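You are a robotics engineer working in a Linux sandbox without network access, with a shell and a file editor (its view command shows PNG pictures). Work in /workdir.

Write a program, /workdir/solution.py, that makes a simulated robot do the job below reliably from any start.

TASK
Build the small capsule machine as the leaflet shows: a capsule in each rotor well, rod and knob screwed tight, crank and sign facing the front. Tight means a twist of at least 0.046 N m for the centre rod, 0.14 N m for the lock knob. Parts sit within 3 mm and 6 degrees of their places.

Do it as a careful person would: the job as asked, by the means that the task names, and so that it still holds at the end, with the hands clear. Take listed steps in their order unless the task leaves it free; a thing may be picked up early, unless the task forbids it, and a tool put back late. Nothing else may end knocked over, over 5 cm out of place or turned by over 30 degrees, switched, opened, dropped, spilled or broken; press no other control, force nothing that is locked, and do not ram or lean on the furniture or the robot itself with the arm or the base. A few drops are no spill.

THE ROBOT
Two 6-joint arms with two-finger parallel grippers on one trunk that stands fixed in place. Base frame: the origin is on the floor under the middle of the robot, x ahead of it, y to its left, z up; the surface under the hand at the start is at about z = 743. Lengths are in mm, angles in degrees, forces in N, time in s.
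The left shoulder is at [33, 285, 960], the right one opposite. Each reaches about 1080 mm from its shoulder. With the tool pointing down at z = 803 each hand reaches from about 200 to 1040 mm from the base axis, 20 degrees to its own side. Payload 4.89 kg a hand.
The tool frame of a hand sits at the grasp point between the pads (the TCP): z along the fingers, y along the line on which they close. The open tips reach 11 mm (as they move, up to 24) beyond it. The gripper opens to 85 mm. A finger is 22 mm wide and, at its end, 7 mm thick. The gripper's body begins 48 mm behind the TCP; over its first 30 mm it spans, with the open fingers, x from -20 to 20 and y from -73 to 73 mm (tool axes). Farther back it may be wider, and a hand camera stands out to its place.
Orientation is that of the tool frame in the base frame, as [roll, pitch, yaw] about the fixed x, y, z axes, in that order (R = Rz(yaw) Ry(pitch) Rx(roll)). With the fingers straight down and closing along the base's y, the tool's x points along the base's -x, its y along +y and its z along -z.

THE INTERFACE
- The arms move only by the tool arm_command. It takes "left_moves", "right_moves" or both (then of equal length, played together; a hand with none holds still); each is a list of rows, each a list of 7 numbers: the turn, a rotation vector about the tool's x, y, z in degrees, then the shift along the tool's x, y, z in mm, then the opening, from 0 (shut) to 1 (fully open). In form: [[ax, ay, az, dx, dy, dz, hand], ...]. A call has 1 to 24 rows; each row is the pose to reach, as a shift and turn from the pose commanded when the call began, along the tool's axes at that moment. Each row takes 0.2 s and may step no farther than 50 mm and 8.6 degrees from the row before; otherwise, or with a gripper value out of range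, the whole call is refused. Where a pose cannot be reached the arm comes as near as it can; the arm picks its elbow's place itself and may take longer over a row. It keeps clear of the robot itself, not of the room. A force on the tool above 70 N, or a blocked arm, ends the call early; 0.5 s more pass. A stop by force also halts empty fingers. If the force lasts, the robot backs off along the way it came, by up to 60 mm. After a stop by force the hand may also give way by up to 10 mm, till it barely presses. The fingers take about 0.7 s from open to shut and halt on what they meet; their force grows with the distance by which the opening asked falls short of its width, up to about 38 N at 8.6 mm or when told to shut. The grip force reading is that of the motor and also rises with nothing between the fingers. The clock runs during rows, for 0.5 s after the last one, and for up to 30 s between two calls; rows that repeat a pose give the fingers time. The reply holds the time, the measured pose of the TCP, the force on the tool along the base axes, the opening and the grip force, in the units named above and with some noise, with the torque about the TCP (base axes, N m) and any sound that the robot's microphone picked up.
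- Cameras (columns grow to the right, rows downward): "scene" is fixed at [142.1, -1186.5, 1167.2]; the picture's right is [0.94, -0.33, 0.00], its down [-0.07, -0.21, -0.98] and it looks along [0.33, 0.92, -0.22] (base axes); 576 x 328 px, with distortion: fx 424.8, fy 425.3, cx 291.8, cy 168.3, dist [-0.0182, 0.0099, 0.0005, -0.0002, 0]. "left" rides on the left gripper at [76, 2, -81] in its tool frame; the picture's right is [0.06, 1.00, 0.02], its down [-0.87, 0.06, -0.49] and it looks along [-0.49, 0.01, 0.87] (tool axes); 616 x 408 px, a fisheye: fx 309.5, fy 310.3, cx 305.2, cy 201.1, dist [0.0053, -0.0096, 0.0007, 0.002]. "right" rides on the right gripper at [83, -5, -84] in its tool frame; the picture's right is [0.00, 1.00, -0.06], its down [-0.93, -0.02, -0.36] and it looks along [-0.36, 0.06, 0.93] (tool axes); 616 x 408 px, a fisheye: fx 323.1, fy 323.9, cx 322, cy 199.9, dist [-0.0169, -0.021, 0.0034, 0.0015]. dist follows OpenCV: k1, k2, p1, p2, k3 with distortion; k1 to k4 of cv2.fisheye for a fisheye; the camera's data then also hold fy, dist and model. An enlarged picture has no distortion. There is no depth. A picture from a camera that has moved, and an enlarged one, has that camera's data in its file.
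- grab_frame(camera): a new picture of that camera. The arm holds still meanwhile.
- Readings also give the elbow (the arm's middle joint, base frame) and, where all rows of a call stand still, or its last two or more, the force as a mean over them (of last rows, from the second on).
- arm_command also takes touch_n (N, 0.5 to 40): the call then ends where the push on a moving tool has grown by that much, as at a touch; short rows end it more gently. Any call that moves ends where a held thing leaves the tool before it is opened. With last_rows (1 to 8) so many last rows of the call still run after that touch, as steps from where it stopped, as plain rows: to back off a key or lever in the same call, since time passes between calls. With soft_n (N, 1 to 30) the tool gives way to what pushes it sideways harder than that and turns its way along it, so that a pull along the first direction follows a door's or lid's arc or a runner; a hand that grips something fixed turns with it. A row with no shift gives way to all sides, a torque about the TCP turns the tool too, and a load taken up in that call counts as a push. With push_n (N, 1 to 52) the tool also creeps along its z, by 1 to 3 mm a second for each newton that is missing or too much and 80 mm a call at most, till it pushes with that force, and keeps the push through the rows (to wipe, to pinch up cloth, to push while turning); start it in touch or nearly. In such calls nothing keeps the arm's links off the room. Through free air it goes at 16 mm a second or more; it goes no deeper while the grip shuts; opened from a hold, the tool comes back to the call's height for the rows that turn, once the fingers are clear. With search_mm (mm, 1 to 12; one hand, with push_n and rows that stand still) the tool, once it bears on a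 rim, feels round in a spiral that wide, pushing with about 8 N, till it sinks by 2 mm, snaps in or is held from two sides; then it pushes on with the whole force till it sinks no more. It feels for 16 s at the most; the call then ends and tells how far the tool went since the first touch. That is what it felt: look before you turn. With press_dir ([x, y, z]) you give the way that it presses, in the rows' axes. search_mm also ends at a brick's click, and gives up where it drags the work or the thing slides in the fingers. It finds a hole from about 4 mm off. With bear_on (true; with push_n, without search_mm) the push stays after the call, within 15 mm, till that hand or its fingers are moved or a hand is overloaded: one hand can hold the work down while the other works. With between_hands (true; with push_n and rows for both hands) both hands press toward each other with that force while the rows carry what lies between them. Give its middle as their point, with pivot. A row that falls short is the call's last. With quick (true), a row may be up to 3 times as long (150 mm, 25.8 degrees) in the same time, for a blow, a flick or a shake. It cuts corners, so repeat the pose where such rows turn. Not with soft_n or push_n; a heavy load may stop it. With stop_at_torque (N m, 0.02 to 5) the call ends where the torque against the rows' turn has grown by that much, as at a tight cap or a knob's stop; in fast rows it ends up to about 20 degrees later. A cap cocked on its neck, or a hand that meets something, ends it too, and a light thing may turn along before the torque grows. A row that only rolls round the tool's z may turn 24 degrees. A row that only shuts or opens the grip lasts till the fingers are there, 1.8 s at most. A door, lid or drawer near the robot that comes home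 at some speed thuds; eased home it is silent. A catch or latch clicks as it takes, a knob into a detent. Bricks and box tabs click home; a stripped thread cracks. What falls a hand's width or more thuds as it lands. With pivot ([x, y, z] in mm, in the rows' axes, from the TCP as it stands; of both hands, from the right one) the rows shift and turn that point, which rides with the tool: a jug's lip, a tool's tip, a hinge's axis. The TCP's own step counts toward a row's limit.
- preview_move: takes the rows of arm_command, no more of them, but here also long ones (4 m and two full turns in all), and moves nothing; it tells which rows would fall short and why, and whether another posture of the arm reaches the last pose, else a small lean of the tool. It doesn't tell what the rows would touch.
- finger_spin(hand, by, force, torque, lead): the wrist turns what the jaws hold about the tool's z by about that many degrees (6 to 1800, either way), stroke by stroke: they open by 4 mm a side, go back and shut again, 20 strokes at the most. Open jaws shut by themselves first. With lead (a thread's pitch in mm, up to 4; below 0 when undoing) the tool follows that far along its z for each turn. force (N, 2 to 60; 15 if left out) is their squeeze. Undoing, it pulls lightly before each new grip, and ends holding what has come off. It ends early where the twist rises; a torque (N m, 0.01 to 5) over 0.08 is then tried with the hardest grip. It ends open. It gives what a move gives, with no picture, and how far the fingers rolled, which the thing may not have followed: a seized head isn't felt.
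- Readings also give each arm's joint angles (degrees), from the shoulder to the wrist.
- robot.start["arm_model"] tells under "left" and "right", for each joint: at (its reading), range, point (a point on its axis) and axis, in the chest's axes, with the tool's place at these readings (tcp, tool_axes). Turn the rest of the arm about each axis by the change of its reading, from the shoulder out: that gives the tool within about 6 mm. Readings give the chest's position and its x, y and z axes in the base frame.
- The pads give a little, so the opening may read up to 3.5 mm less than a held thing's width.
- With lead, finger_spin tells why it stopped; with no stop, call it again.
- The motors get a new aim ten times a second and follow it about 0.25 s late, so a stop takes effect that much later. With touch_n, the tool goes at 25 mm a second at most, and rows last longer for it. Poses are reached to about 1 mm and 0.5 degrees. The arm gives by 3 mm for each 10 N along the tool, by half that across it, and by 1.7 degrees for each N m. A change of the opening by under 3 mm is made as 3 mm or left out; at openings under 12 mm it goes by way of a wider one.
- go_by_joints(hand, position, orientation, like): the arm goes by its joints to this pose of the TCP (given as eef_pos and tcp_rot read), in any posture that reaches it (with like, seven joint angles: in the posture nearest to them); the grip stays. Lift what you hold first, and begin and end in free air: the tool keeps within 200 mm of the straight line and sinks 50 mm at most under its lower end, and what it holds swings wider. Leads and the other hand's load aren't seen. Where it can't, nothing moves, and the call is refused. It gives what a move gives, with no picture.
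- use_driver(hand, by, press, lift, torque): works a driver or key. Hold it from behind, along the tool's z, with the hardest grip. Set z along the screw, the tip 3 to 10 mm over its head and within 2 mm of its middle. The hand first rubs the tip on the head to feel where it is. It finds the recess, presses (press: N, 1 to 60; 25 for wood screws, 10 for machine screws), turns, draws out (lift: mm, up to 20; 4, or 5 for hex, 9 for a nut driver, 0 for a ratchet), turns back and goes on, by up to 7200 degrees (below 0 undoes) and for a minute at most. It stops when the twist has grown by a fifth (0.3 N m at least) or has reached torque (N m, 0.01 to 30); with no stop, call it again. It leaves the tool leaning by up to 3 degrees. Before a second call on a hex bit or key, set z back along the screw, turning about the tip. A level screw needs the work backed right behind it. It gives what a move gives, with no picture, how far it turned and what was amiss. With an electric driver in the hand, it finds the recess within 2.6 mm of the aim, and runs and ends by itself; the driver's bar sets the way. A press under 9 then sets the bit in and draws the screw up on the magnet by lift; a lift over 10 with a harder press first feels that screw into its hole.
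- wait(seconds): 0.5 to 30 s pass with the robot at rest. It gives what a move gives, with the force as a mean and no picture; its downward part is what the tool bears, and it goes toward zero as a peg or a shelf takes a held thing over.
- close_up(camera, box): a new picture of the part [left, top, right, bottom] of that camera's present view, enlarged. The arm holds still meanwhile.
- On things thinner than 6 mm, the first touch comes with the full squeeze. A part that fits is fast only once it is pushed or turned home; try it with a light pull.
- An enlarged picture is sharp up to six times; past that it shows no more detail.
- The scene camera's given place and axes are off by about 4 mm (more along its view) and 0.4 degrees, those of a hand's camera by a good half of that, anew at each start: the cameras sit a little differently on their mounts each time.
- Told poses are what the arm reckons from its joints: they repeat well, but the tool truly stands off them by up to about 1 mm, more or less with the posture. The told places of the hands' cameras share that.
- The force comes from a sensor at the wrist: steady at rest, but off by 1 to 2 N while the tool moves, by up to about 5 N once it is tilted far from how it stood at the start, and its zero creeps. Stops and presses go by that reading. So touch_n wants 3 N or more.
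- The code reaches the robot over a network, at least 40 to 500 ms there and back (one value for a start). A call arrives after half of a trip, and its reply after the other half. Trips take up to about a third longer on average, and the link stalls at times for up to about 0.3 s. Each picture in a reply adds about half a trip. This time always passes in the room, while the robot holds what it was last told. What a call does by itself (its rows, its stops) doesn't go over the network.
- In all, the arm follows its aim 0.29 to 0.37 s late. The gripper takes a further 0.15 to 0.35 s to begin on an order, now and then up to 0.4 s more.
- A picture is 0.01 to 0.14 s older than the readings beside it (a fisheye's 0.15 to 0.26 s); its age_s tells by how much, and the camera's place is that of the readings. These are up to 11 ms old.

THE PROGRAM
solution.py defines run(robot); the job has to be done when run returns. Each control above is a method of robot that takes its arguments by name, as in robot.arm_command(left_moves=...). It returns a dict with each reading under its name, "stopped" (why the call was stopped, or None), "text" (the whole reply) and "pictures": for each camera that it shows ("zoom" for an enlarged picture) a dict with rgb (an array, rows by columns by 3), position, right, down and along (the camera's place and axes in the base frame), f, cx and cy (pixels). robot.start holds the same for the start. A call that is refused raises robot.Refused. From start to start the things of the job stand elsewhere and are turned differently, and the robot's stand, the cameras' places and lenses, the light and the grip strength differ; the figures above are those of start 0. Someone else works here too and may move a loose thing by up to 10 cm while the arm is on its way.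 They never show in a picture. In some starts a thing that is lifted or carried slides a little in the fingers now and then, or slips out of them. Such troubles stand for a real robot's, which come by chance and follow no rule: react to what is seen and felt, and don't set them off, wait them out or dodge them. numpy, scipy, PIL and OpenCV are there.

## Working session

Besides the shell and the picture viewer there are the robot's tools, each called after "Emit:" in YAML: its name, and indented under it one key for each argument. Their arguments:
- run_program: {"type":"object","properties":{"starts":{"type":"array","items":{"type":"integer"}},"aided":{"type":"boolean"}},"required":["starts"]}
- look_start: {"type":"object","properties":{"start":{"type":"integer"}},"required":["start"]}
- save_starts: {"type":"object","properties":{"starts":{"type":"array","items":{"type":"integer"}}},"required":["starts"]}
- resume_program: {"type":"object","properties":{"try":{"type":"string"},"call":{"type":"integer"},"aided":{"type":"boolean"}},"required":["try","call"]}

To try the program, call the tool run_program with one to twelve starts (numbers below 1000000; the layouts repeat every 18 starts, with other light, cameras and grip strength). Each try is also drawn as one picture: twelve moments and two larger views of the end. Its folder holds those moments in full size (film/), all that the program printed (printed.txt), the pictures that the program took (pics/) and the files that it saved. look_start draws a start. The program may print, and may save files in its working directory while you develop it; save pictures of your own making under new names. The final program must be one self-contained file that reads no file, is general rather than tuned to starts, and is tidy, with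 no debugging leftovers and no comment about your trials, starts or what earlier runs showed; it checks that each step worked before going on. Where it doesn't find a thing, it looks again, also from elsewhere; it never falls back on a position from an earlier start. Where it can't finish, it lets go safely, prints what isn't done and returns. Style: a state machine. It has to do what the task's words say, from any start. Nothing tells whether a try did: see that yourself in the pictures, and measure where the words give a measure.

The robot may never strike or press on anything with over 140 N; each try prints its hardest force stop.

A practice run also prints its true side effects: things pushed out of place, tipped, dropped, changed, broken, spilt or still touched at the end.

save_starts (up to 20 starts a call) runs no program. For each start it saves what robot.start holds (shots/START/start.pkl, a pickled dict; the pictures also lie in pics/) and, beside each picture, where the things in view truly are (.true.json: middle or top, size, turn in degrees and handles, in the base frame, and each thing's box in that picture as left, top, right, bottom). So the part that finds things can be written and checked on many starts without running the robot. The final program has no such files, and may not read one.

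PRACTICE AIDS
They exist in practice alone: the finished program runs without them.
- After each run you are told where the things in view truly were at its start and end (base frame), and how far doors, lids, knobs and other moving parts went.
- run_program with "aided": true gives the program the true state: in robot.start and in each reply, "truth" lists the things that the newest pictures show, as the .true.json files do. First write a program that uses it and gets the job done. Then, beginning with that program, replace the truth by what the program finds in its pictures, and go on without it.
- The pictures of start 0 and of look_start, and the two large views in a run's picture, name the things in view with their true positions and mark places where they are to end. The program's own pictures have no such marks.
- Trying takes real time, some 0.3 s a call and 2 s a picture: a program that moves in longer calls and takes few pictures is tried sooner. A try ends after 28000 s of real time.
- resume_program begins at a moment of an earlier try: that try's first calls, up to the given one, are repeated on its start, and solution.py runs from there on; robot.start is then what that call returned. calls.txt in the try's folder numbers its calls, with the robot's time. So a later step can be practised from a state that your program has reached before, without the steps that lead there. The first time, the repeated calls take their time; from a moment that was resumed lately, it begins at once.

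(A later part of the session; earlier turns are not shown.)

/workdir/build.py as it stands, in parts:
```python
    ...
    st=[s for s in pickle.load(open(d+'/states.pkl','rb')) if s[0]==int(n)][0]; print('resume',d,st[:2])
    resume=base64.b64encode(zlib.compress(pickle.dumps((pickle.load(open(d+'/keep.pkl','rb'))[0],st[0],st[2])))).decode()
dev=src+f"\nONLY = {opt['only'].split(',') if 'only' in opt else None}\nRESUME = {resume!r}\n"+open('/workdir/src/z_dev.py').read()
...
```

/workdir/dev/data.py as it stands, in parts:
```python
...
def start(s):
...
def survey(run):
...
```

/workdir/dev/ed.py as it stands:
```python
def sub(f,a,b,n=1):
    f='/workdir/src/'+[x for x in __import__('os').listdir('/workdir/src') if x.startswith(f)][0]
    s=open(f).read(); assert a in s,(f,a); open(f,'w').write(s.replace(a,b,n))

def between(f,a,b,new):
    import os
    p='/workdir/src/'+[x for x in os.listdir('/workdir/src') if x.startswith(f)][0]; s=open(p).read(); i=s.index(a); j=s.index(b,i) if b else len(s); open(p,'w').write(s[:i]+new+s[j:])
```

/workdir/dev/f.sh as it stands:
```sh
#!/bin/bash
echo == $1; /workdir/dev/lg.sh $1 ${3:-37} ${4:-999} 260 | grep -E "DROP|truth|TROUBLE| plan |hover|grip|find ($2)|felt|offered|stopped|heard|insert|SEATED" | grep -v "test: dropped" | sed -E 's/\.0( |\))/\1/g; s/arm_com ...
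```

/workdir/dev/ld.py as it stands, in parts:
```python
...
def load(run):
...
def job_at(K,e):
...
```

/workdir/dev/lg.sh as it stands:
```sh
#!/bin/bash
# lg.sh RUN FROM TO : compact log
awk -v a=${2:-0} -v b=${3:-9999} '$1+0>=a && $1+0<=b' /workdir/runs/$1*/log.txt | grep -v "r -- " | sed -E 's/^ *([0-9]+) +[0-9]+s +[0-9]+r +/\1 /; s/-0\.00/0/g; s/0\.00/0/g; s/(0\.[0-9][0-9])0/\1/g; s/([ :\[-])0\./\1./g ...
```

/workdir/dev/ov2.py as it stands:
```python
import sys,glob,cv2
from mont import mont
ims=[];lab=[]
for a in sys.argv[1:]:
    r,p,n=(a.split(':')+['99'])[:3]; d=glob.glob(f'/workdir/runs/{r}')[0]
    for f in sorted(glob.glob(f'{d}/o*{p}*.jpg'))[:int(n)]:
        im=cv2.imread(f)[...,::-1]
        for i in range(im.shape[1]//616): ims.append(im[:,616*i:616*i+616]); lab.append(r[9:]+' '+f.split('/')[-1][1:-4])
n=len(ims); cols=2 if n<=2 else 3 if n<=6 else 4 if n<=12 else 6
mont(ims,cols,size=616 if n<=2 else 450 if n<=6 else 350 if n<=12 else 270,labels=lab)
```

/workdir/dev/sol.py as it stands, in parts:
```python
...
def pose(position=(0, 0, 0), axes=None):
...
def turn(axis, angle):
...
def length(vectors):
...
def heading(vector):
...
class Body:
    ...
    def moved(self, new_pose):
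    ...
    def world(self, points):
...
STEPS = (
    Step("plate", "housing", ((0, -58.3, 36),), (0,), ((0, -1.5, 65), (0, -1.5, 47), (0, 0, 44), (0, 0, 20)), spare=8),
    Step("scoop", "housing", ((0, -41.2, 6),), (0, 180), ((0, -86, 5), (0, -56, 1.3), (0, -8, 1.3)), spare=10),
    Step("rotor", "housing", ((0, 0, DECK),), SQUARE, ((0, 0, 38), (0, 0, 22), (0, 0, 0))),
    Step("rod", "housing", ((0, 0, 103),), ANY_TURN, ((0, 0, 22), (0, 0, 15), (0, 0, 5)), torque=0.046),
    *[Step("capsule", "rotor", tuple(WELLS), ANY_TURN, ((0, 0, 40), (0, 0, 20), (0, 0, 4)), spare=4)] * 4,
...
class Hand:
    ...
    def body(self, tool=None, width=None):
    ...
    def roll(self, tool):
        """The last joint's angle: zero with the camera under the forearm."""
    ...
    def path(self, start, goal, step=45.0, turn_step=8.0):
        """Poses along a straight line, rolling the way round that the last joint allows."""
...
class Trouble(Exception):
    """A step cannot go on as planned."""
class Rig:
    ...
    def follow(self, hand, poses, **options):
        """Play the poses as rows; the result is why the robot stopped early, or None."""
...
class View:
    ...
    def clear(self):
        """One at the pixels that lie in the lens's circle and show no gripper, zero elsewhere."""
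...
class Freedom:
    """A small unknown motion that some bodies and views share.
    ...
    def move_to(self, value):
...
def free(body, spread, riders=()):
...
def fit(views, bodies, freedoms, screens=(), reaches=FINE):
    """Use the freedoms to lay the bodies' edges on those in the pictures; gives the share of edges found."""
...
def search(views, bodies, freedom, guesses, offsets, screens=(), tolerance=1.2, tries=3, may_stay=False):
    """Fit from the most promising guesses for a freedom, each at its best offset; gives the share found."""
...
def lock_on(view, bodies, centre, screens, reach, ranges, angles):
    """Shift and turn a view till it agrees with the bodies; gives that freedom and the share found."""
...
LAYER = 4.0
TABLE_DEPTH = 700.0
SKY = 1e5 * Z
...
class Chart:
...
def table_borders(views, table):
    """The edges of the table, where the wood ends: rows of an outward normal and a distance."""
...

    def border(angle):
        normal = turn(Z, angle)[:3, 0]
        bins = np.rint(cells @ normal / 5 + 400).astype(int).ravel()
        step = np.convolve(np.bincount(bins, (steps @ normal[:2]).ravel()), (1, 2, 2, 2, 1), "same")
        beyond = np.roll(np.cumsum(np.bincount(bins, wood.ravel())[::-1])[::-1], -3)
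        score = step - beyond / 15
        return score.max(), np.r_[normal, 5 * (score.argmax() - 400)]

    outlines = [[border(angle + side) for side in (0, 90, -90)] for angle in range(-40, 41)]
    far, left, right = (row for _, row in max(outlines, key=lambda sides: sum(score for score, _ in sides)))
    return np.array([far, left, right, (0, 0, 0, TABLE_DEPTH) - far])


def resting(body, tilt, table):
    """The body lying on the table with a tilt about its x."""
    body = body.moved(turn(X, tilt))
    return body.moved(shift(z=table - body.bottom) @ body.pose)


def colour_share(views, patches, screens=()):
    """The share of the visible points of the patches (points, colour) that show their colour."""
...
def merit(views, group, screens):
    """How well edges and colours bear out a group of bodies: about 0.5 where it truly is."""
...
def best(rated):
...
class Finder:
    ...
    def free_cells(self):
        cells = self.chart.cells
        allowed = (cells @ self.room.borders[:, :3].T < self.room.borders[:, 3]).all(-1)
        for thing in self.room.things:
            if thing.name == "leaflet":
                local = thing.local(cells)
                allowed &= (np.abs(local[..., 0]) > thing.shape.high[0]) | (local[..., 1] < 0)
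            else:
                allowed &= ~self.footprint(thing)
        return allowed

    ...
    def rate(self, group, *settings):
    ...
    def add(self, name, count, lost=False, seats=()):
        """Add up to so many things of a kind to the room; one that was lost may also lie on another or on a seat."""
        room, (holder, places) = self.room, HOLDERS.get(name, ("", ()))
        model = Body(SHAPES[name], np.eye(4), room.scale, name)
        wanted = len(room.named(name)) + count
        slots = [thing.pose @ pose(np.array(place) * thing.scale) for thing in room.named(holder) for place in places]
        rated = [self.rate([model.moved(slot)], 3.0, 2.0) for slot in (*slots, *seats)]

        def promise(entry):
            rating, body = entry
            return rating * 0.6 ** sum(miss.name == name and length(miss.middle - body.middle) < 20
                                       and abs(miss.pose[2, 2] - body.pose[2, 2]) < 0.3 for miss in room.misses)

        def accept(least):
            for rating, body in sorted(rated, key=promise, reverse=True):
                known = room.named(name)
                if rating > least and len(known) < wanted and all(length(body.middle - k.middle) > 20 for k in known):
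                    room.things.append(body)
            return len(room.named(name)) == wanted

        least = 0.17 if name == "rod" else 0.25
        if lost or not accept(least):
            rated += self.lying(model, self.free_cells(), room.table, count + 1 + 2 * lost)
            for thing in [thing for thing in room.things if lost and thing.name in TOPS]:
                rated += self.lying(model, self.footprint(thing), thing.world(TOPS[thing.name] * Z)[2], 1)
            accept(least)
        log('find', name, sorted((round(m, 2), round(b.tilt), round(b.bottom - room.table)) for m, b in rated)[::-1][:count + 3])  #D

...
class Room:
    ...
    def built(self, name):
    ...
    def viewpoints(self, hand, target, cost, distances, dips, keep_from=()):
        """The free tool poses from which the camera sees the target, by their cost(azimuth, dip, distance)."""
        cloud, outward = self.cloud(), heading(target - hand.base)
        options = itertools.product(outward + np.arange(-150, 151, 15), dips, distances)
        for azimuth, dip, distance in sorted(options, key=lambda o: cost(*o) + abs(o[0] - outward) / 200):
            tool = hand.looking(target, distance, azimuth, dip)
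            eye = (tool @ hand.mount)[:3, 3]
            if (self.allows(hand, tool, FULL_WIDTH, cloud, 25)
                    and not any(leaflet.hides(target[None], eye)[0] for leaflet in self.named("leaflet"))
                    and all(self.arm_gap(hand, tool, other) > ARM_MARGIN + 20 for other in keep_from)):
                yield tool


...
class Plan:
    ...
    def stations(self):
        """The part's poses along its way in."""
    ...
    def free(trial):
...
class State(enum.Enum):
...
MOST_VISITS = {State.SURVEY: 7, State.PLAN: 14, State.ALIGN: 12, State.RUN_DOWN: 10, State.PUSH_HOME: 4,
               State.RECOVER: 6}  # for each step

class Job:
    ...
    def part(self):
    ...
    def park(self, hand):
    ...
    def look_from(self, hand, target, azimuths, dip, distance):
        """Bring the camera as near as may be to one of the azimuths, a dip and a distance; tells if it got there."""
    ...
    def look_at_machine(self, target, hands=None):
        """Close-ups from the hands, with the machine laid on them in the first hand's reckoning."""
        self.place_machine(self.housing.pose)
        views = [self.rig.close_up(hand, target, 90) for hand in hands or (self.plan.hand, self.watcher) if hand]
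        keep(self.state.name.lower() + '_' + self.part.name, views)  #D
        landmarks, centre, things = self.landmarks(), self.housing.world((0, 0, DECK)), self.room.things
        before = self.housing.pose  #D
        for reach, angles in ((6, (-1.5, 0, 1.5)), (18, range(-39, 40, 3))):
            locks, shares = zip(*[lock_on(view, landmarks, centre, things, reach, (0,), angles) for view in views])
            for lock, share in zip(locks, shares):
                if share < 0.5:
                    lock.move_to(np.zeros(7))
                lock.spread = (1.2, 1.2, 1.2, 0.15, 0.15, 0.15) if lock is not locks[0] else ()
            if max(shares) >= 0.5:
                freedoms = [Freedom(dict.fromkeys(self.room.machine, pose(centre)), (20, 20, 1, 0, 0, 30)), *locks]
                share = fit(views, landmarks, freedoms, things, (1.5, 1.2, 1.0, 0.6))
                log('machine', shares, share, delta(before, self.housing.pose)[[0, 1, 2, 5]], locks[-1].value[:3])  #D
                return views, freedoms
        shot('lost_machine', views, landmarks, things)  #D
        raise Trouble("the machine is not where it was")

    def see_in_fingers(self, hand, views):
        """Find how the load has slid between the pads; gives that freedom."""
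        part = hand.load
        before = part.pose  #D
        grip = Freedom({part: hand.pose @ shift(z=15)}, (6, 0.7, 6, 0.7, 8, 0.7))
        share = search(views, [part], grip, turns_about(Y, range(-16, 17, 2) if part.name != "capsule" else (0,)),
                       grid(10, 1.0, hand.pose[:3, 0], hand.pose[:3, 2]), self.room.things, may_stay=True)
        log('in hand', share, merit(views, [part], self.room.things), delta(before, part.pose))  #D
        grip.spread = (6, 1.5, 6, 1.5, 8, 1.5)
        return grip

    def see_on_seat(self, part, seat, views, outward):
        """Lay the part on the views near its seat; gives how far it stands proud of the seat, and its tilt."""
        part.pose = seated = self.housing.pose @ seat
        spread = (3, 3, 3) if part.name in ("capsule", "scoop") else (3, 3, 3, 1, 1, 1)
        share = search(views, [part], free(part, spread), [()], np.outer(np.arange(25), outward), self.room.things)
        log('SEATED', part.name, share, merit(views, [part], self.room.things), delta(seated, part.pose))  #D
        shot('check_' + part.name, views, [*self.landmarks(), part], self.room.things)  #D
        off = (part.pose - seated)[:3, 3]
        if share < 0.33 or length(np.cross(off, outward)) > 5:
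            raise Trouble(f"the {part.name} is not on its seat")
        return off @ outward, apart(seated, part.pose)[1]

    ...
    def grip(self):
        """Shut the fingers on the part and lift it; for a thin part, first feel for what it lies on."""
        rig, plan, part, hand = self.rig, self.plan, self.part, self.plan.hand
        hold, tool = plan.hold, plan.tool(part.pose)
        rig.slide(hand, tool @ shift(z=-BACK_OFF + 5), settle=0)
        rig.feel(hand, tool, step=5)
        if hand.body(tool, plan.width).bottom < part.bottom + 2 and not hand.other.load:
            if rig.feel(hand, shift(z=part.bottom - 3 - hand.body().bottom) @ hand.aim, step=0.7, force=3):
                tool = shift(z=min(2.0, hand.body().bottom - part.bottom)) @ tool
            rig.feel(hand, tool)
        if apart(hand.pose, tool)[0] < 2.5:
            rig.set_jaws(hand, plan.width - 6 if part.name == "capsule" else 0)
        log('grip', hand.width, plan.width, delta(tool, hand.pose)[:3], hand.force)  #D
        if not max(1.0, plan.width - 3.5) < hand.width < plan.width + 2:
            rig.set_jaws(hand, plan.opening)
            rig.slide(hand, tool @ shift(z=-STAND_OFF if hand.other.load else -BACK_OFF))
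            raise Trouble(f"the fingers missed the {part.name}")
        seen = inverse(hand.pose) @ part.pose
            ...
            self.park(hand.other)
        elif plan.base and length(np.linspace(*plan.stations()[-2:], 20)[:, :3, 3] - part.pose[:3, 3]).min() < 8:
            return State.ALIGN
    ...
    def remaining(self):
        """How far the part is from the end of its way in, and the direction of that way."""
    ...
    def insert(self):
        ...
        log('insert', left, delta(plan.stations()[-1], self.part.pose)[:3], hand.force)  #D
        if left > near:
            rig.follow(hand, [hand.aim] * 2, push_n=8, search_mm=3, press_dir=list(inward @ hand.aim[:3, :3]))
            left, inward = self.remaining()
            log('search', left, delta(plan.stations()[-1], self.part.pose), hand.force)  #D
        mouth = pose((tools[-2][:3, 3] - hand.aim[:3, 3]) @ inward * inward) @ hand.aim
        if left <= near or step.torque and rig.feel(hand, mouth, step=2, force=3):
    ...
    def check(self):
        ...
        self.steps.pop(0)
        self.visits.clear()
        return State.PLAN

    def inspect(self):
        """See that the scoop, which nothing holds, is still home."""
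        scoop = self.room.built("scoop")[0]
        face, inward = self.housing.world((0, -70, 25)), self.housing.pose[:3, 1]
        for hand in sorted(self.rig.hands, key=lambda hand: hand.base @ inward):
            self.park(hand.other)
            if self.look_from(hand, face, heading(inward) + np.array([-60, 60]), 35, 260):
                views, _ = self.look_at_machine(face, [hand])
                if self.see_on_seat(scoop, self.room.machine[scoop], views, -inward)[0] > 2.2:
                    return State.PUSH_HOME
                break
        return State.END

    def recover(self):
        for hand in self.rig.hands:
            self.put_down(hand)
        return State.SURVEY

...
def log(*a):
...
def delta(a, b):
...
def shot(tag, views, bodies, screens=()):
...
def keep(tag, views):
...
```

View /workdir/pics/m.png

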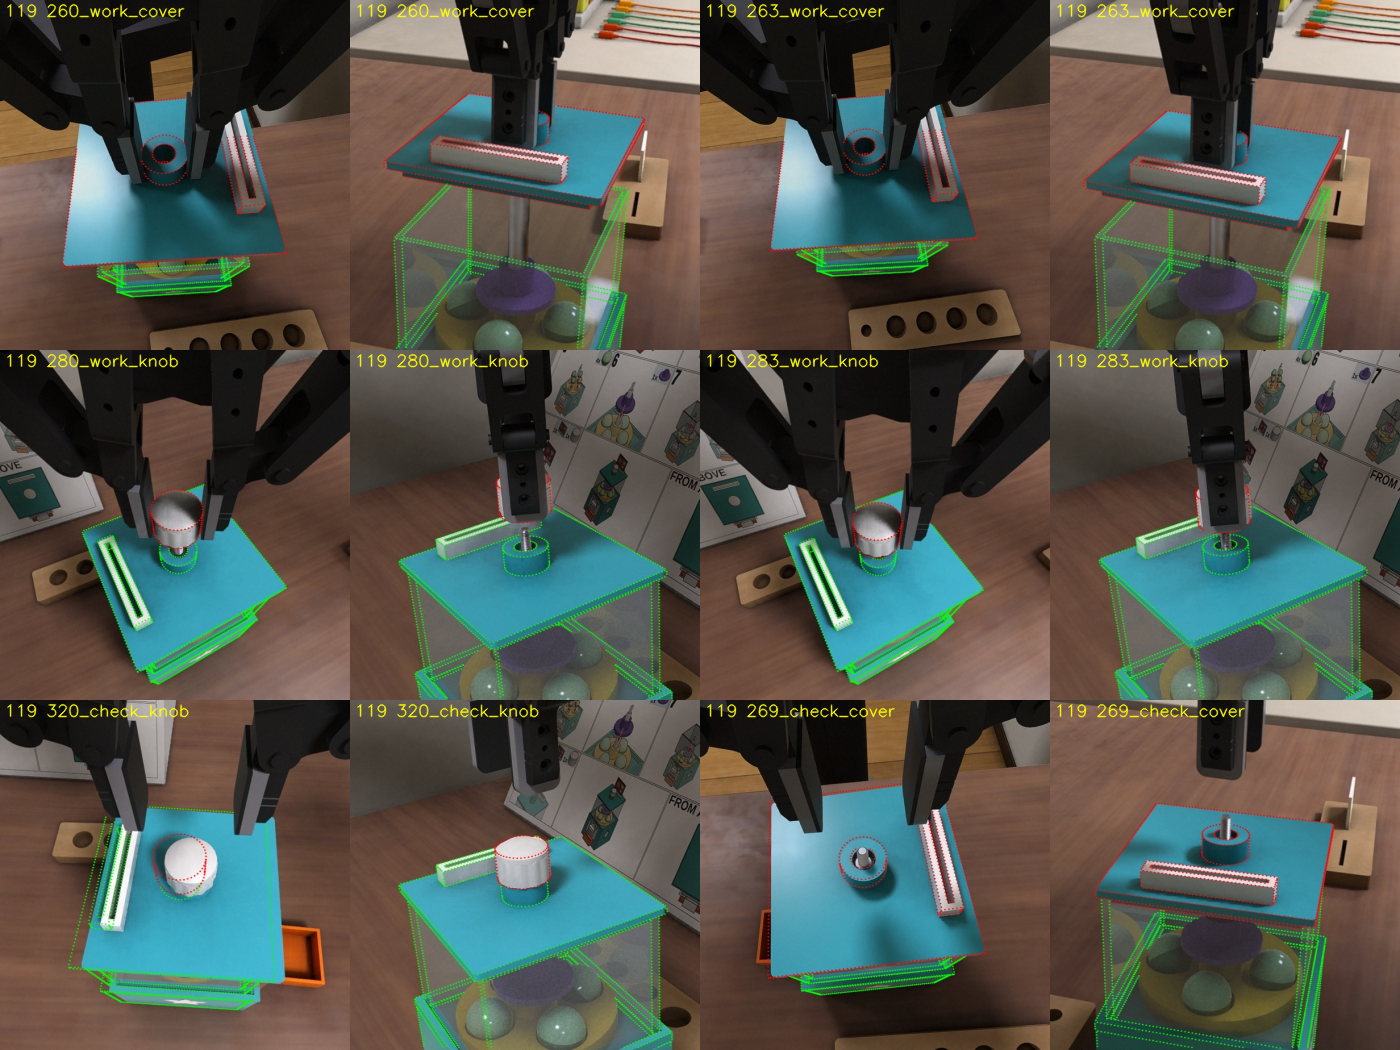

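```bash
cd /workdir/dev && grep -h SEATED ../runs/01[589]*/log.txt | awk '{if(!($5 in m)||$7<m[$5]){m2[$5]=m[$5];m[$5]=$7}} END{for(k in m) print k,m[k],m2[k]}' | tr '\n' ';'; echo; for d in ../runs/01[589]*; do grep -B3 "r search" $d/log.txt | grep -E "insert|first touch" | sed -E 's/^ *([0-9]+) +([0-9]+s) +[0-9]+r +/\1 \2 /; s/arm_command//; s/the (left|right) tool went since the first touch//' | cut -c1-100 | paste - - ; done; ./lg.sh 019_start115 88 114 150 | grep -E "hover|grip|stopped|find rotor"; ./lg.sh 019_start116 243 270 150 | grep -E "hover|grip|stopped|find cover"; grep -h " things " ../runs/019_start115/log.txt | grep -o "rotor:[^ ]*";  grep -h " things " ../runs/019_start116/log.txt | grep -o "cover:[^ ]*"; ./f.sh 019_start114 sign 340 410
```

```text
capsule 0.443 0.473;rotor 0.614 0.618;guard 0.472 0.494;rod 0.353 0.361;hopper 0.347 ;plate 0.518 0.519;knob 0.391 0.441;cover 0.614 ;sign 0.505 0.516;scoop 0.193 0.412;
320 903s insert 4.0 [0.18 -0.11 4.03] [0.20 -1.10 0.40]	321 921s >  (: [-0.5, -0.2, -0.3])
321 860s insert 3.0 [0.07 -0.34 3.03] [0.00 -0.30 0.00]	322 877s >  (: [-1.5, 0.4, 1.2])
63 157s insert 17.0 [0.07 0.11 17.00] [1.50 0.20 -0.30]	64 174s >  (: [-2.5, 0.1, -1.5])
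350 1030s insert 7.6 [0.10 0.26 7.59] [0.50 -0.40 -1.60]	351 1048s >  (: [0.3, 0.0, 0.0])
289 804s insert 4.8 [-0.07 -0.49 4.84] [0.60 -0.30 -1.60]	290 822s >  (: [-0.6, -6.2, -0.1])
309 860s insert 5.5 [-0.23 0.66 5.50] [-1.20 -0.30 -0.50]	310 877s >  (: [-0.9, 0.7, 0.0])
275 773s insert 3.5 [0.53 -0.22 3.48] [-1.70 1.40 0.60]	276 790s >  (: [-0.8, 0.3, -2.9])
324 1070s insert 9.0 [-0.41 -0.38 9.03] [-0.70 -0.60 -0.40]	325 1089s >  (: [-0.1, -1.6, 0.0] stops so far: 1, the hardest at 70 N)
283 809s insert 3.9 [-0.08 -0.38 3.85] [0.00 0.90 0.80]	284 826s >  (: [-1.0, -1.5, -3.4])
283 725s insert 3.0 [0.01 -0.35 3.05] [-0.10 0.70 -0.50]	284 743s >  (: [-0.4, -1.7, 0.6])
63 153s insert 20.2 [-0.37 0.16 20.20] [0.60 -0.60 0.80]	64 158s >  (: [0.3, -0.1, -23.5] stopped in row 2 (right hand): it sank and bears again, or is held 
265 715s insert 4.7 [0.02 1.04 4.74] [0.60 -0.80 -0.80]	266 732s >  (: [-0.9, -2.7, -3.4])
261 692s insert 5.2 [-0.53 0.39 5.18] [-0.50 -0.40 0.00]	262 710s >  (: [0.4, -2.0, -3.7])
315 828s insert 3.6 [0.04 -0.16 3.56] [0.30 -0.40 0.40]	316 846s >  (: [0.4, -1.6, 0.6])
355 1114s insert 8.2 [0.00 -0.47 8.23] [0.90 -0.30 -1.50]	356 1132s >  (: [0.4, -1.1, 0.9])
264 733s insert 4.9 [0.52 0.27 4.93] [0.10 -0.70 -1.60]	265 751s >  (: [-0.8, -0.4, 0.3])
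284 794s insert 3.2 [-0.16 -0.69 3.16] [-0.70 -0.40 0.60]	285 812s >  (: [-0.5, 1.8, 0.8])
89 hover (0.599 .334) .976 [-.96 .45 -.50 0 0 2.22]
92 grip 00 24.2 [-.04 -.20 -.18] [.20 .90 .20]
110 find rotor ((0.55 0 0) (0.19 0 0) (0.14 0 1) (0.14 0 0))
244 hover (0.544 .217) .837 [-.36 1.07 -.66 0 0 .13]
247 grip 00 25.6 [.27 .37 -.09] [-1.20 .10 .10]
265 find cover ((0.48 0 1) (0.33 0 1) (0.24 0 1) (0.24 0 1))
270 hover (0.594 .206 .234 .218 .239 .249 .236 .237) .939 [-.41 1.66 -.84 0 0 -.01]
rotor:476,63,14/-46
rotor:537,114,14/-42
cover:636,-470,12/20
cover:665,-555,12/21
== 019_start114
341 SEATED knob .62 .623 [-.14 -.22 -.82 .18 .54 0]
341 plan sign right seat 00 20.8 [0 0 0]
346 hover (0.756 .039 .336 .028) .719 [.21 -3.76 -.24 0 0 .44]
349 grip 2.9 2.8 [.38 .35 -.32] [.20 -.20 -.70]
350 >  (stopped in row 4 (right hand): the held thing left the tool; the commanded pose is now the measured one)
350 TROUBLE the sign slipped out of the fingers
366 find sign holder ((0.53 0 1) (0.40 0 0))
366 find sign ((0.43 90 0) (0.38 90 0) (0.38 90 0) (0.38 90 0))
366 plan sign right over 00 74.2 [0 0 0]
371 hover (0.474 .283 .385 .29 .22 .136 .218 .134) .34 [4.71 -.19 -2.89 0 -.27 0]
371 TROUBLE the sign is not where it was
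387 find sign holder ((0.52 0 1) (0.43 0 0))
387 find sign ((0.44 0 4) (0.42 90 -1) (0.37 90 0) (0.36 90 -1))
387 plan sign right seat 00 20.8 [0 0 0]
392 hover (0.762 .042 .321 .026) .724 [.26 -2.64 -.35 0 0 2.13]
395 grip 2.9 2.8 [.37 -.13 -.15] [.20 -.40 -.60]
404 insert .451 [-.17 -.04 .45] [.10 -.30 -.30]
408 SEATED sign .892 .755 [-.19 .08 -.02 .08 .14 .07]
```

```bash
cd /workdir/dev && grep -h " things " ../runs/019_start114/log.txt | grep -o " sign:[^ ]*"; cat t16.py; python3 ov2.py 019_start114:371_hover 019_start114:392_hover
```

```text
 sign:424,-280,27/109
 sign:422,-281,27/109
 sign:873,-599,2/9
 sign:422,-281,28/107
"""inventory on later surveys"""
from ld import *
import sys,sol
sol.audit=lambda j:None
for a in sys.argv[1:]:
    r,c=a.split(':'); c=int(c)
    job,K=state_at(r,c,'INVENTORY'); e=[e for e in K if e['tag']=='survey' and e['call']==c][0]
    _,job.views=job_at(K,e); name=job.part.name
    sol.log=lambda *x:print(a,*map(sol._fmt,x)) if x[1]==name else None
    t=time.time(); job.inventory()
    print([(b.middle.round(),round(b.tilt),round(heading(b.pose[:3,0]))) for b in job.room.loose(name)],len(job.room.things),round(time.time()-t),[l.split('truth')[1].strip()[:200] for l in open(f'/workdir/runs/{r}/log.txt') if l.split()[0]==str(c) and 'truth' in l],flush=True)
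```

View /workdir/pics/m.png

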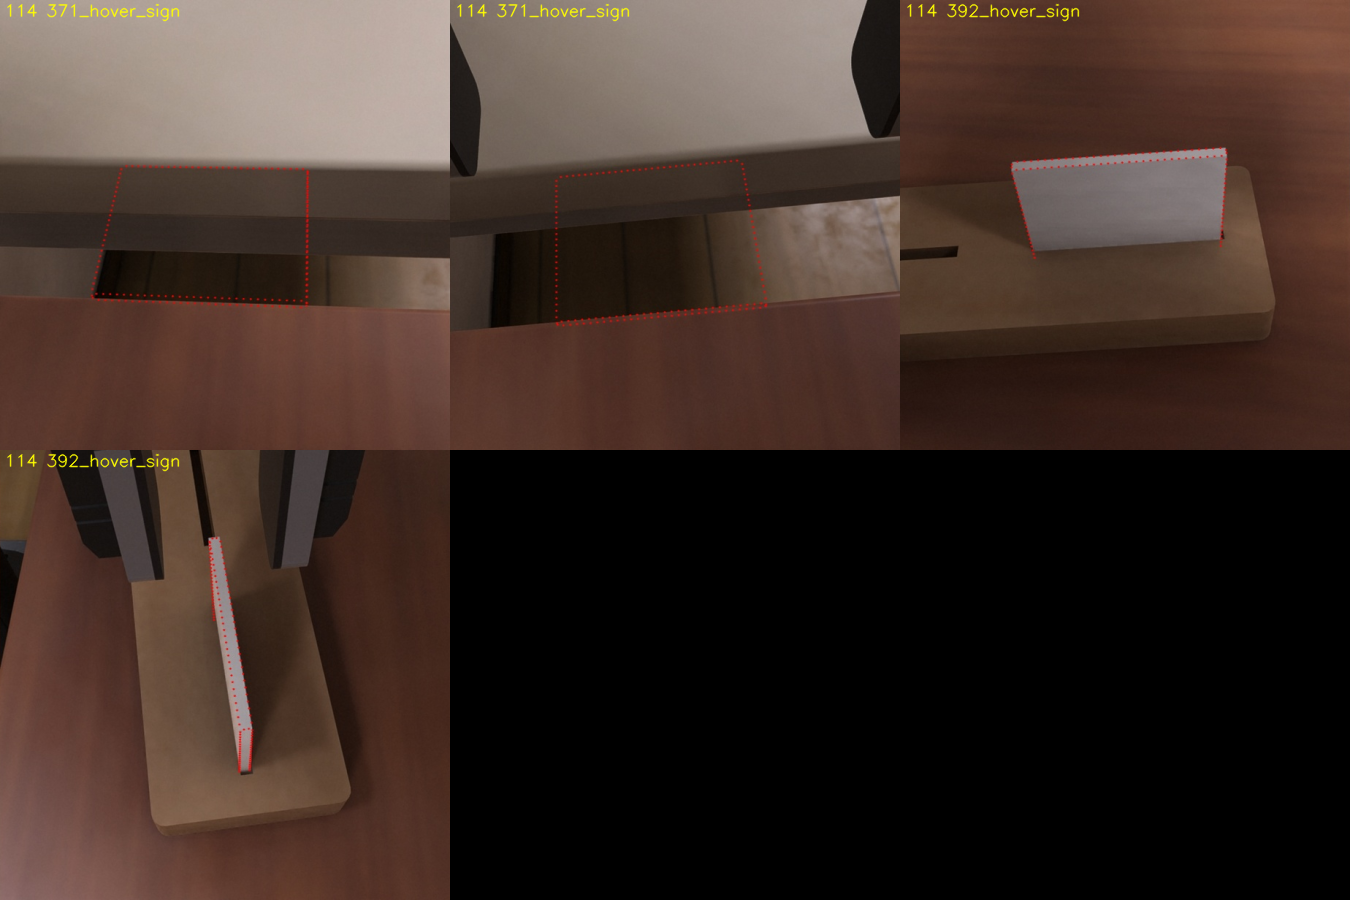

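```bash
cd /workdir/dev && export OMP_NUM_THREADS=1 && python3 - <<'E'
from ed import *
between('e_','''    def border(angle):''','''def resting(''','''    def border(angle):
        """How much like the table's edge each line across a direction is, in steps of 5 mm from the base."""
        normal = turn(Z, angle)[:3, 0]
        bins = np.rint(np.maximum(cells @ normal, 0) / 5).astype(int).ravel()
        step = np.convolve(np.bincount(bins, (steps @ normal[:2]).ravel(), 400), (1, 2, 2, 2, 1), "same")
        beyond = np.roll(np.cumsum(np.bincount(bins, wood.ravel(), 400)[::-1])[::-1], -3)
        return step - beyond / 15

    def outline(angle):
        far, left, right = (border(angle + side) for side in (0, 90, -90))
        span = TABLE_WIDTH // 5
        sides = left[:span] + right[span:0:-1]
        ahead, aside = 5 * far.argmax(), 5 * sides.argmax()
        normals = [turn(Z, angle + side)[:3, 0] for side in (0, 90, -90, 180)]
        return far.max() + sides.max(), np.c_[normals, (ahead, aside, TABLE_WIDTH - aside, TABLE_DEPTH - ahead)]

    return best(map(outline, range(-40, 41)))[1]


''')
sub('e_','TABLE_DEPTH = 700.0','TABLE_WIDTH, TABLE_DEPTH = 1290, 700')
sub('e_','''< self.room.borders[:, 3]).all(-1)''','''< self.room.borders[:, 3] - (0, 0, 15, 5)).all(-1)''')
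sub('e_','''        rated = [self.rate([model.moved(slot)], 3.0, 2.0) for slot in (*slots, *seats)]
''','''        rated = [self.rate([model.moved(slot)], 3.0, 2.0) for slot in (*slots, *seats)]
        likely = [body for _, body in rated]
''')
sub('e_','''            return rating * 0.6 ** sum(miss.name == name and length(miss.middle - body.middle) < 20
                                       and abs(miss.pose[2, 2] - body.pose[2, 2]) < 0.3 for miss in room.misses)
''','''            misses = sum(miss.name == name and length(miss.middle - body.middle) < 20
                         and abs(miss.pose[2, 2] - body.pose[2, 2]) < 0.3 for miss in room.misses)
            return rating * 0.6 ** misses * (1.25 if body in likely else 1)
''')
between('g_','''        for reach, angles in ((6, (-1.5''','''    def see_in_fingers''','''        near = np.array([-1.5, 0, 1.5])

        def lock(view, reach, angles):
            freedom, share = lock_on(view, landmarks, centre, things, reach, (0,), angles)
            if share < 0.5:
                freedom.move_to(np.zeros(7))
            return share, freedom

        locks = [lock(view, 6, near) for view in views]
        if best(locks)[0] < 0.5:
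            locks = [lock(view, 18, range(-39, 40, 3)) for view in views]
        share, surest = best(locks)
        if share < 0.5:
            shot('lost_machine', views, landmarks, things)  #D
            raise Trouble("the machine is not where it was")
        locks = [found if found[0] >= 0.5 else lock(view, 6 + length(surest.value[:3]), surest.value[5] + near)
                 for view, found in zip(views, locks)]
        freedoms = [Freedom(dict.fromkeys(self.room.machine, pose(centre)), (20, 20, 1, 0, 0, 30))]
        for (_, freedom), spread in zip(locks, ((), (1.2, 1.2, 1.2, 0.15, 0.15, 0.15))):
            freedom.spread = spread
            freedoms.append(freedom)
        fit(views, landmarks, freedoms, things, (1.5, 1.2, 1.0, 0.6))
        log('machine', [s for s, _ in locks], delta(before, self.housing.pose)[[0, 1, 2, 5]], freedoms[-1].value[:3])  #D
        return views, freedoms

''')
sub('g_','''        share = search(views, [part], free(part, spread), [()], np.outer(np.arange(25), outward), self.room.things)
''','''        share = search(views, [part], free(part, spread), [()], np.outer(np.arange(25), outward), self.room.things)
''')
sub('g_','''        if share < 0.33 or length(np.cross(off, outward)) > 5:''','''        if share < 0.33 or merit(views, [part], self.room.things) < 0.24 or length(np.cross(off, outward)) > 5:''')
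sub('g_','''        if left > near:
            rig.follow(hand, [hand.aim] * 2, push_n=8, search_mm=3, press_dir=list(inward @ hand.aim[:3, :3]))
            left, inward = self.remaining()
            log('search', left, delta(plan.stations()[-1], self.part.pose), hand.force)  #D
''','''        for rows, push in ((10, {"push_n": 6}), (2, {"push_n": 8, "search_mm": 3})):
            if left > near:
                rig.follow(hand, [hand.aim] * rows, press_dir=list(inward @ hand.aim[:3, :3]), **push)
                left, inward = self.remaining()
                log('search' if rows == 2 else 'pushed', left, delta(plan.stations()[-1], self.part.pose), hand.force)  #D
''')
sub('g_','''        self.visits.clear()
''','''        self.visits = collections.Counter({State.INSPECT: self.visits[State.INSPECT]})
''')
between('g_','''    def inspect(self):''','''    def recover''','''    def inspect(self):
        """See that the scoop, which nothing holds, is still home; fit it anew if it has come out."""
        scoop = self.room.built("scoop")[0]
        face, inward = self.housing.world((0, -70, 25)), self.housing.pose[:3, 1]
        for hand in sorted(self.rig.hands, key=lambda hand: hand.base @ inward):
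            self.park(hand.other)
            if self.look_from(hand, face, heading(inward) + np.array([-60, 60]), 35, 260):
                views, _ = self.look_at_machine(face, [hand])
                with contextlib.suppress(Trouble):
                    proud, _ = self.see_on_seat(scoop, self.room.machine[scoop], views, -inward, least=0.32)
                    return State.PUSH_HOME if proud > 2.2 else State.END
                del self.room.machine[scoop]
                self.steps = [step for step in STEPS if step.part == "scoop"]
                raise Trouble("the scoop has come out")
        raise Trouble("no camera gets a view of the scoop")

''')
sub('g_','def see_on_seat(self, part, seat, views, outward):','def see_on_seat(self, part, seat, views, outward, least=0.22):')
sub('g_','self.room.things) < 0.24 or','self.room.things) < least or')
sub('g_','''               State.RECOVER: 6}''','''               State.INSPECT: 6, State.RECOVER: 6}''')
E
cd .. && python3 build.py && cd dev && cat > t21.py <<'E'
from data import *
import sys,os
for d in sorted(glob.glob('/workdir/runs/01[2589]*'))[int(sys.argv[1])::2]:
    if not os.path.exists(d+'/keep.pkl'): continue
    r=d.split('/')[-1]; K=load(r); job,views=job_at(K,[e for e in K if e['tag']=='survey'][0])
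    old=[l.split('[')[1].strip()[:-1].replace('.00','') for l in open(d+'/log.txt') if 'r leaflet' in l and '[' in l][:1]
    print(f"{int(r[9:])%18:2d}",r[9:],old,*[f'{heading(b[0]):.0f}/{b[0,3]:.0f}/{b[1,3]:.0f}' for b in (table_borders(views[:n],743) for n in (2,4,10))])
E
(python3 t21.py 0 & python3 t21.py 1; wait) | sort -n
```

```text
 0 108 ['1025 690 630 -325'] -12/1030/695 -12/1030/695 -12/1030/695
 0 36 [] -12/1040/695 -12/1035/695 -12/1035/695
 1 37 [] 13/1140/560 12/1060/575 12/1060/575
 2 110 ['1055 750 575 -355'] -14/1050/750 -14/1050/750 -14/1050/750
 2 38 [] -14/1050/745 -14/1050/745 -14/1055/750
 4 112 ['1045 645 670 -345'] -13/1060/660 -12/1050/655 -11/1045/640
 4 40 [] -13/1015/660 -12/1055/650 -11/1050/640
 6 114 ['1005 585 750 -305'] 9/965/585 9/1005/585 9/1005/585
 6 42 [] 9/1005/590 9/1005/590 9/1005/590
 6 96 ['1005 590 1195'] 9/1000/590 9/1000/590 9/1005/590
 8 116 ['1045 600 690 -345'] -9/1040/600 -9/1045/600 -9/1045/600
 9 45 [] -7/1085/625 -9/1185/645 -9/1185/645
10 118 ['1165 855 455 -465'] -11/1165/870 -9/1165/845 -9/1165/850
11 47 [] -11/1140/650 -10/1120/640 -9/1115/625
13 103 ['1040 660 675'] 3/1040/675 4/1040/660 4/1040/660
17 107 ['1125 600 1050'] 12/975/585 11/1125/595 11/1125/595Traceback (most recent call last):
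  File "/workdir/dev/t21.py", line 5, in <module>
    r=d.split('/')[-1]; K=load(r); job,views=job_at(K,[e for e in K if e['tag']=='survey'][0])
                                                      ~~~~~~~~~~~~~~~~~~~~~~~~~~~~~~~~~~~~^^^
IndexError: list index out of range
```

```bash
cd /workdir/dev && export OMP_NUM_THREADS=1 && sed -i "s#01\[2589\]\*#01[89]*#" t21.py && python3 t21.py 1 | sort -n; cd .. && python3 build.py resume=019_start119:342
```

```text
 1 109 ['1065 585 715 -365'] 13/1070/570 12/1065/580 12/1065/580
 3 111 ['985 540 740 -285'] -7/980/540 -7/985/540 -7/985/540
 5 113 ['1085 580 720 -385'] -11/1080/575 -11/1085/580 -11/1085/580
 7 115 ['1065 765 570 -365'] -14/1055/750 -15/1065/765 -15/1065/765
 9 117 ['1195 630 670 -495'] 40/1000/5 -10/1190/650 -8/1195/625
11 119 ['1110 635 675 -410'] -10/1115/640 -10/1115/640 -9/1110/630
resume /workdir/runs/019_start119 (342, 'PLAN')
```

Emit:
resume_program:
  try: "019_start119"
  call: 342

```text
start 119: the program ran to its end; ended at 1228 s after 49 calls; force stops 0; side effects: none; picture: runs/020_start119/film.png
truly, at the start (base frame, mm): machine housing middle [820.0, -207.0, 800.0], turned -6.0 degrees; prize scoop middle [640.0, -181.0, 758.0], turned 143.0 degrees; coin plate middle [485.0, -182.0, 756.0], turned 104.0 degrees; capsule rotor middle [590.0, 101.0, 761.0], turned -93.0 degrees; mini capsule middle [759.0, 278.0, 760.0], turned -3.0 degrees; mini capsule middle [728.0, 30.0, 768.0], turned -85.0 degrees; mini capsule middle [722.0, -5.0, 768.0], turned 153.0 degrees; mini capsule middle [717.0, -40.0, 768.0], turned 92.0 degrees; rotor guard middle [484.0, -64.0, 756.0], turned -162.0 degrees; capsule hopper middle [678.0, -333.0, 787.0], turned 43.0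 degrees; hopper cover middle [726.0, -549.0, 757.0], turned 132.0 degrees; header sign middle [498.0, -419.0, 774.0], turned 83.0 degrees; centre rod middle [712.0, -75.0, 795.0], turned -64.0 degrees; lock knob middle [627.0, 263.0, 757.0], turned -125.0 degrees; slotted holder middle [503.0, -380.0, 755.0], turned -97.0 degrees; capsule holder middle [723.0, 1.0, 755.0], turned -99.0 degrees
truly, at the end (base frame, mm): machine housing middle [593.0, -47.0, 800.0], turned -11.0 degrees; prize scoop middle [586.0, -82.0, 763.0], turned 169.0 degrees; coin plate middle [580.0, -107.0, 805.0], turned -11.0 degrees; capsule rotor middle [593.0, -43.0, 841.0], turned -101.0 degrees; mini capsule middle [588.0, -71.0, 840.0], turned -82.0 degrees; mini capsule middle [599.0, -14.0, 840.0], turned -53.0 degrees; mini capsule middle [622.0, -48.0, 840.0], turned -165.0 degrees; mini capsule middle [565.0, -37.0, 840.0], turned 133.0 degrees; rotor guard middle [593.0, -43.0, 864.0], turned -155.0 degrees; capsule hopper middle [593.0, -43.0, 867.0], turned 79.0 degrees; hopper cover middle [593.0, -43.0, 911.0], turned -11.0 degrees; header sign middle [601.0, -5.0, 934.0], turned -11.0 degrees; lock knob middle [593.0, -43.0, 931.0], turned 134.0 degrees; slotted holder middle [503.0, -380.0, 755.0], turned -97.0 degrees
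INSPECT: the scoop has come out
The machine is built.
```

```bash
cd /workdir/dev && export OMP_NUM_THREADS=1 && cat > t22.py <<'E'
from data import *
import sys,os
T={0:(-12,1030,695),1:(12,1060,578),2:(-14,1050,750),3:(-7,985,540),4:(-11,1047,640),5:(-11,1085,580),6:(9,1005,588),7:(-14,1058,757),8:(-9,1043,598),9:(-9,1190,635),10:(-9,1165,850),11:(-9,1113,630),12:(12,1120,545),13:(4,1040,660),17:(11,1125,595)}
jobs=[(int(s),None) for s in os.listdir('/workdir/shots')]+[(int(d.split('start')[1]),d.split('/')[-1]) for d in glob.glob('/workdir/runs/01[5689]*')]
for s,r in sorted(jobs,key=lambda j:j[0])[int(sys.argv[1])::2]:
    views=(survey(r) if r else start(s))[1][:2]; b=table_borders(views,743)
    print(s%18,f'{s}:{heading(b[0]):.0f}/{b[0,3]:.0f}/{b[1,3]:.0f}')
E
show(){ (python3 t22.py 0 & python3 t22.py 1; wait) | sort -n | awk '{a[$1]=a[$1]" "$2} END{for(i=0;i<18;i++) print i,a[i]}'; }; show; python3 - <<'E'
from data import *
job,views=survey('019_start117'); cv2.imwrite('../pics/m.png',np.hstack([v.rgb[::-1,::-1] for v in views[:2]])[...,::-1])
E
```

```text
0  0:-12/1030/690 0:-12/1035/690 108:-12/1030/695 180000:-12/1035/700 18:-12/1015/695
1  109:13/1070/570 19:12/1025/580 1:13/1025/570 900001:12/1005/590
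2  110:-14/1050/750 20:-14/1050/755 2:-14/1040/750
3  111:-7/980/540 21:-7/985/545 3:-7/980/535 93:-6/960/530
4  112:-13/1060/660 22:-12/1055/650 4:-12/1060/650
5  113:-11/1080/575 23:-12/1080/590 5:-11/1070/580
6  114:9/965/585 24:9/1000/590 6:9/1005/585 96:9/1000/590
7  115:-14/1055/750 25:-15/1060/760 7:-14/1050/750 7:-14/1050/750
8  116:-9/1040/600 26:-10/1055/610 8:-8/1025/585 8:-8/1025/585 98:-9/1040/600
9  117:40/1000/5 27:-8/1175/635 9:-9/1175/645 9:-9/1175/645
10  10:-11/1165/880 118:-11/1165/870 28:-12/1165/890
11  119:-10/1115/640 11:-11/1140/655 29:-10/1125/645
12  12:10/1130/540 12:10/1130/540 30:14/940/505
13  103:3/1040/675 13:3/1035/670 31:3/910/675
14  104:10/805/555 14:10/1105/555 32:10/1115/550
15  15:3/1075/550 33:3/1225/550
16  16:-9/1030/590 16:-9/1030/590 34:-10/1040/595
17  107:12/975/585 17:15/1145/540 35:14/1300/555
```

View /workdir/pics/m.png

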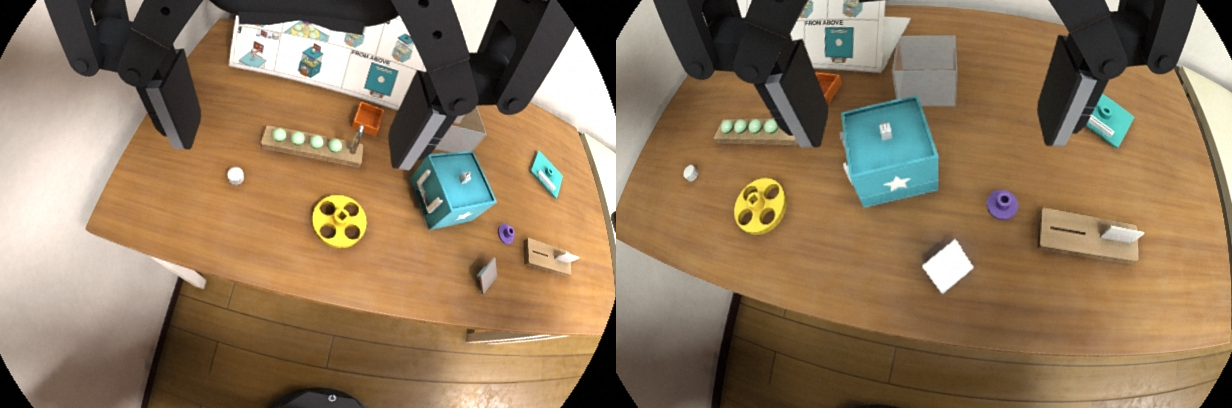

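```bash
cd /workdir/dev && export OMP_NUM_THREADS=1 && python3 - <<'E'
from ed import *
sub('e_','''        return step - beyond / 15
''','''        return np.where(np.arange(400) > 60, step - beyond / 15, -np.inf)
''')
sub('g_','''length(np.linspace(*plan.stations()[-2:], 20)[:, :3, 3] - part.pose[:3, 3]).min() < 8:''','''length(np.linspace(*plan.stations()[-2:], 20)[:, :3, 3] - part.pose[:3, 3]).min() < 12:''')
E
cd .. && python3 build.py && cd dev && python3 - <<'E'
from data import *
for r in ('019_start117','015_start104','019_start118','015_start107'):
    job,views=survey(r); print(*[f'{heading(b[0]):.0f}/{b[0,3]:.0f}/{b[1,3]:.0f}' for b in (table_borders(views[:n],743) for n in (2,4,6,10))],len(views))
E
```

```text
-9/1160/640 -10/1190/650 -8/1195/625 -8/1195/625 10
10/805/555 11/1105/545 11/1105/545 11/1105/545 9
-11/1165/870 -9/1165/845 -9/1165/845 -9/1165/850 10
12/975/585 11/1125/595 11/1125/595 11/1125/595 10
```

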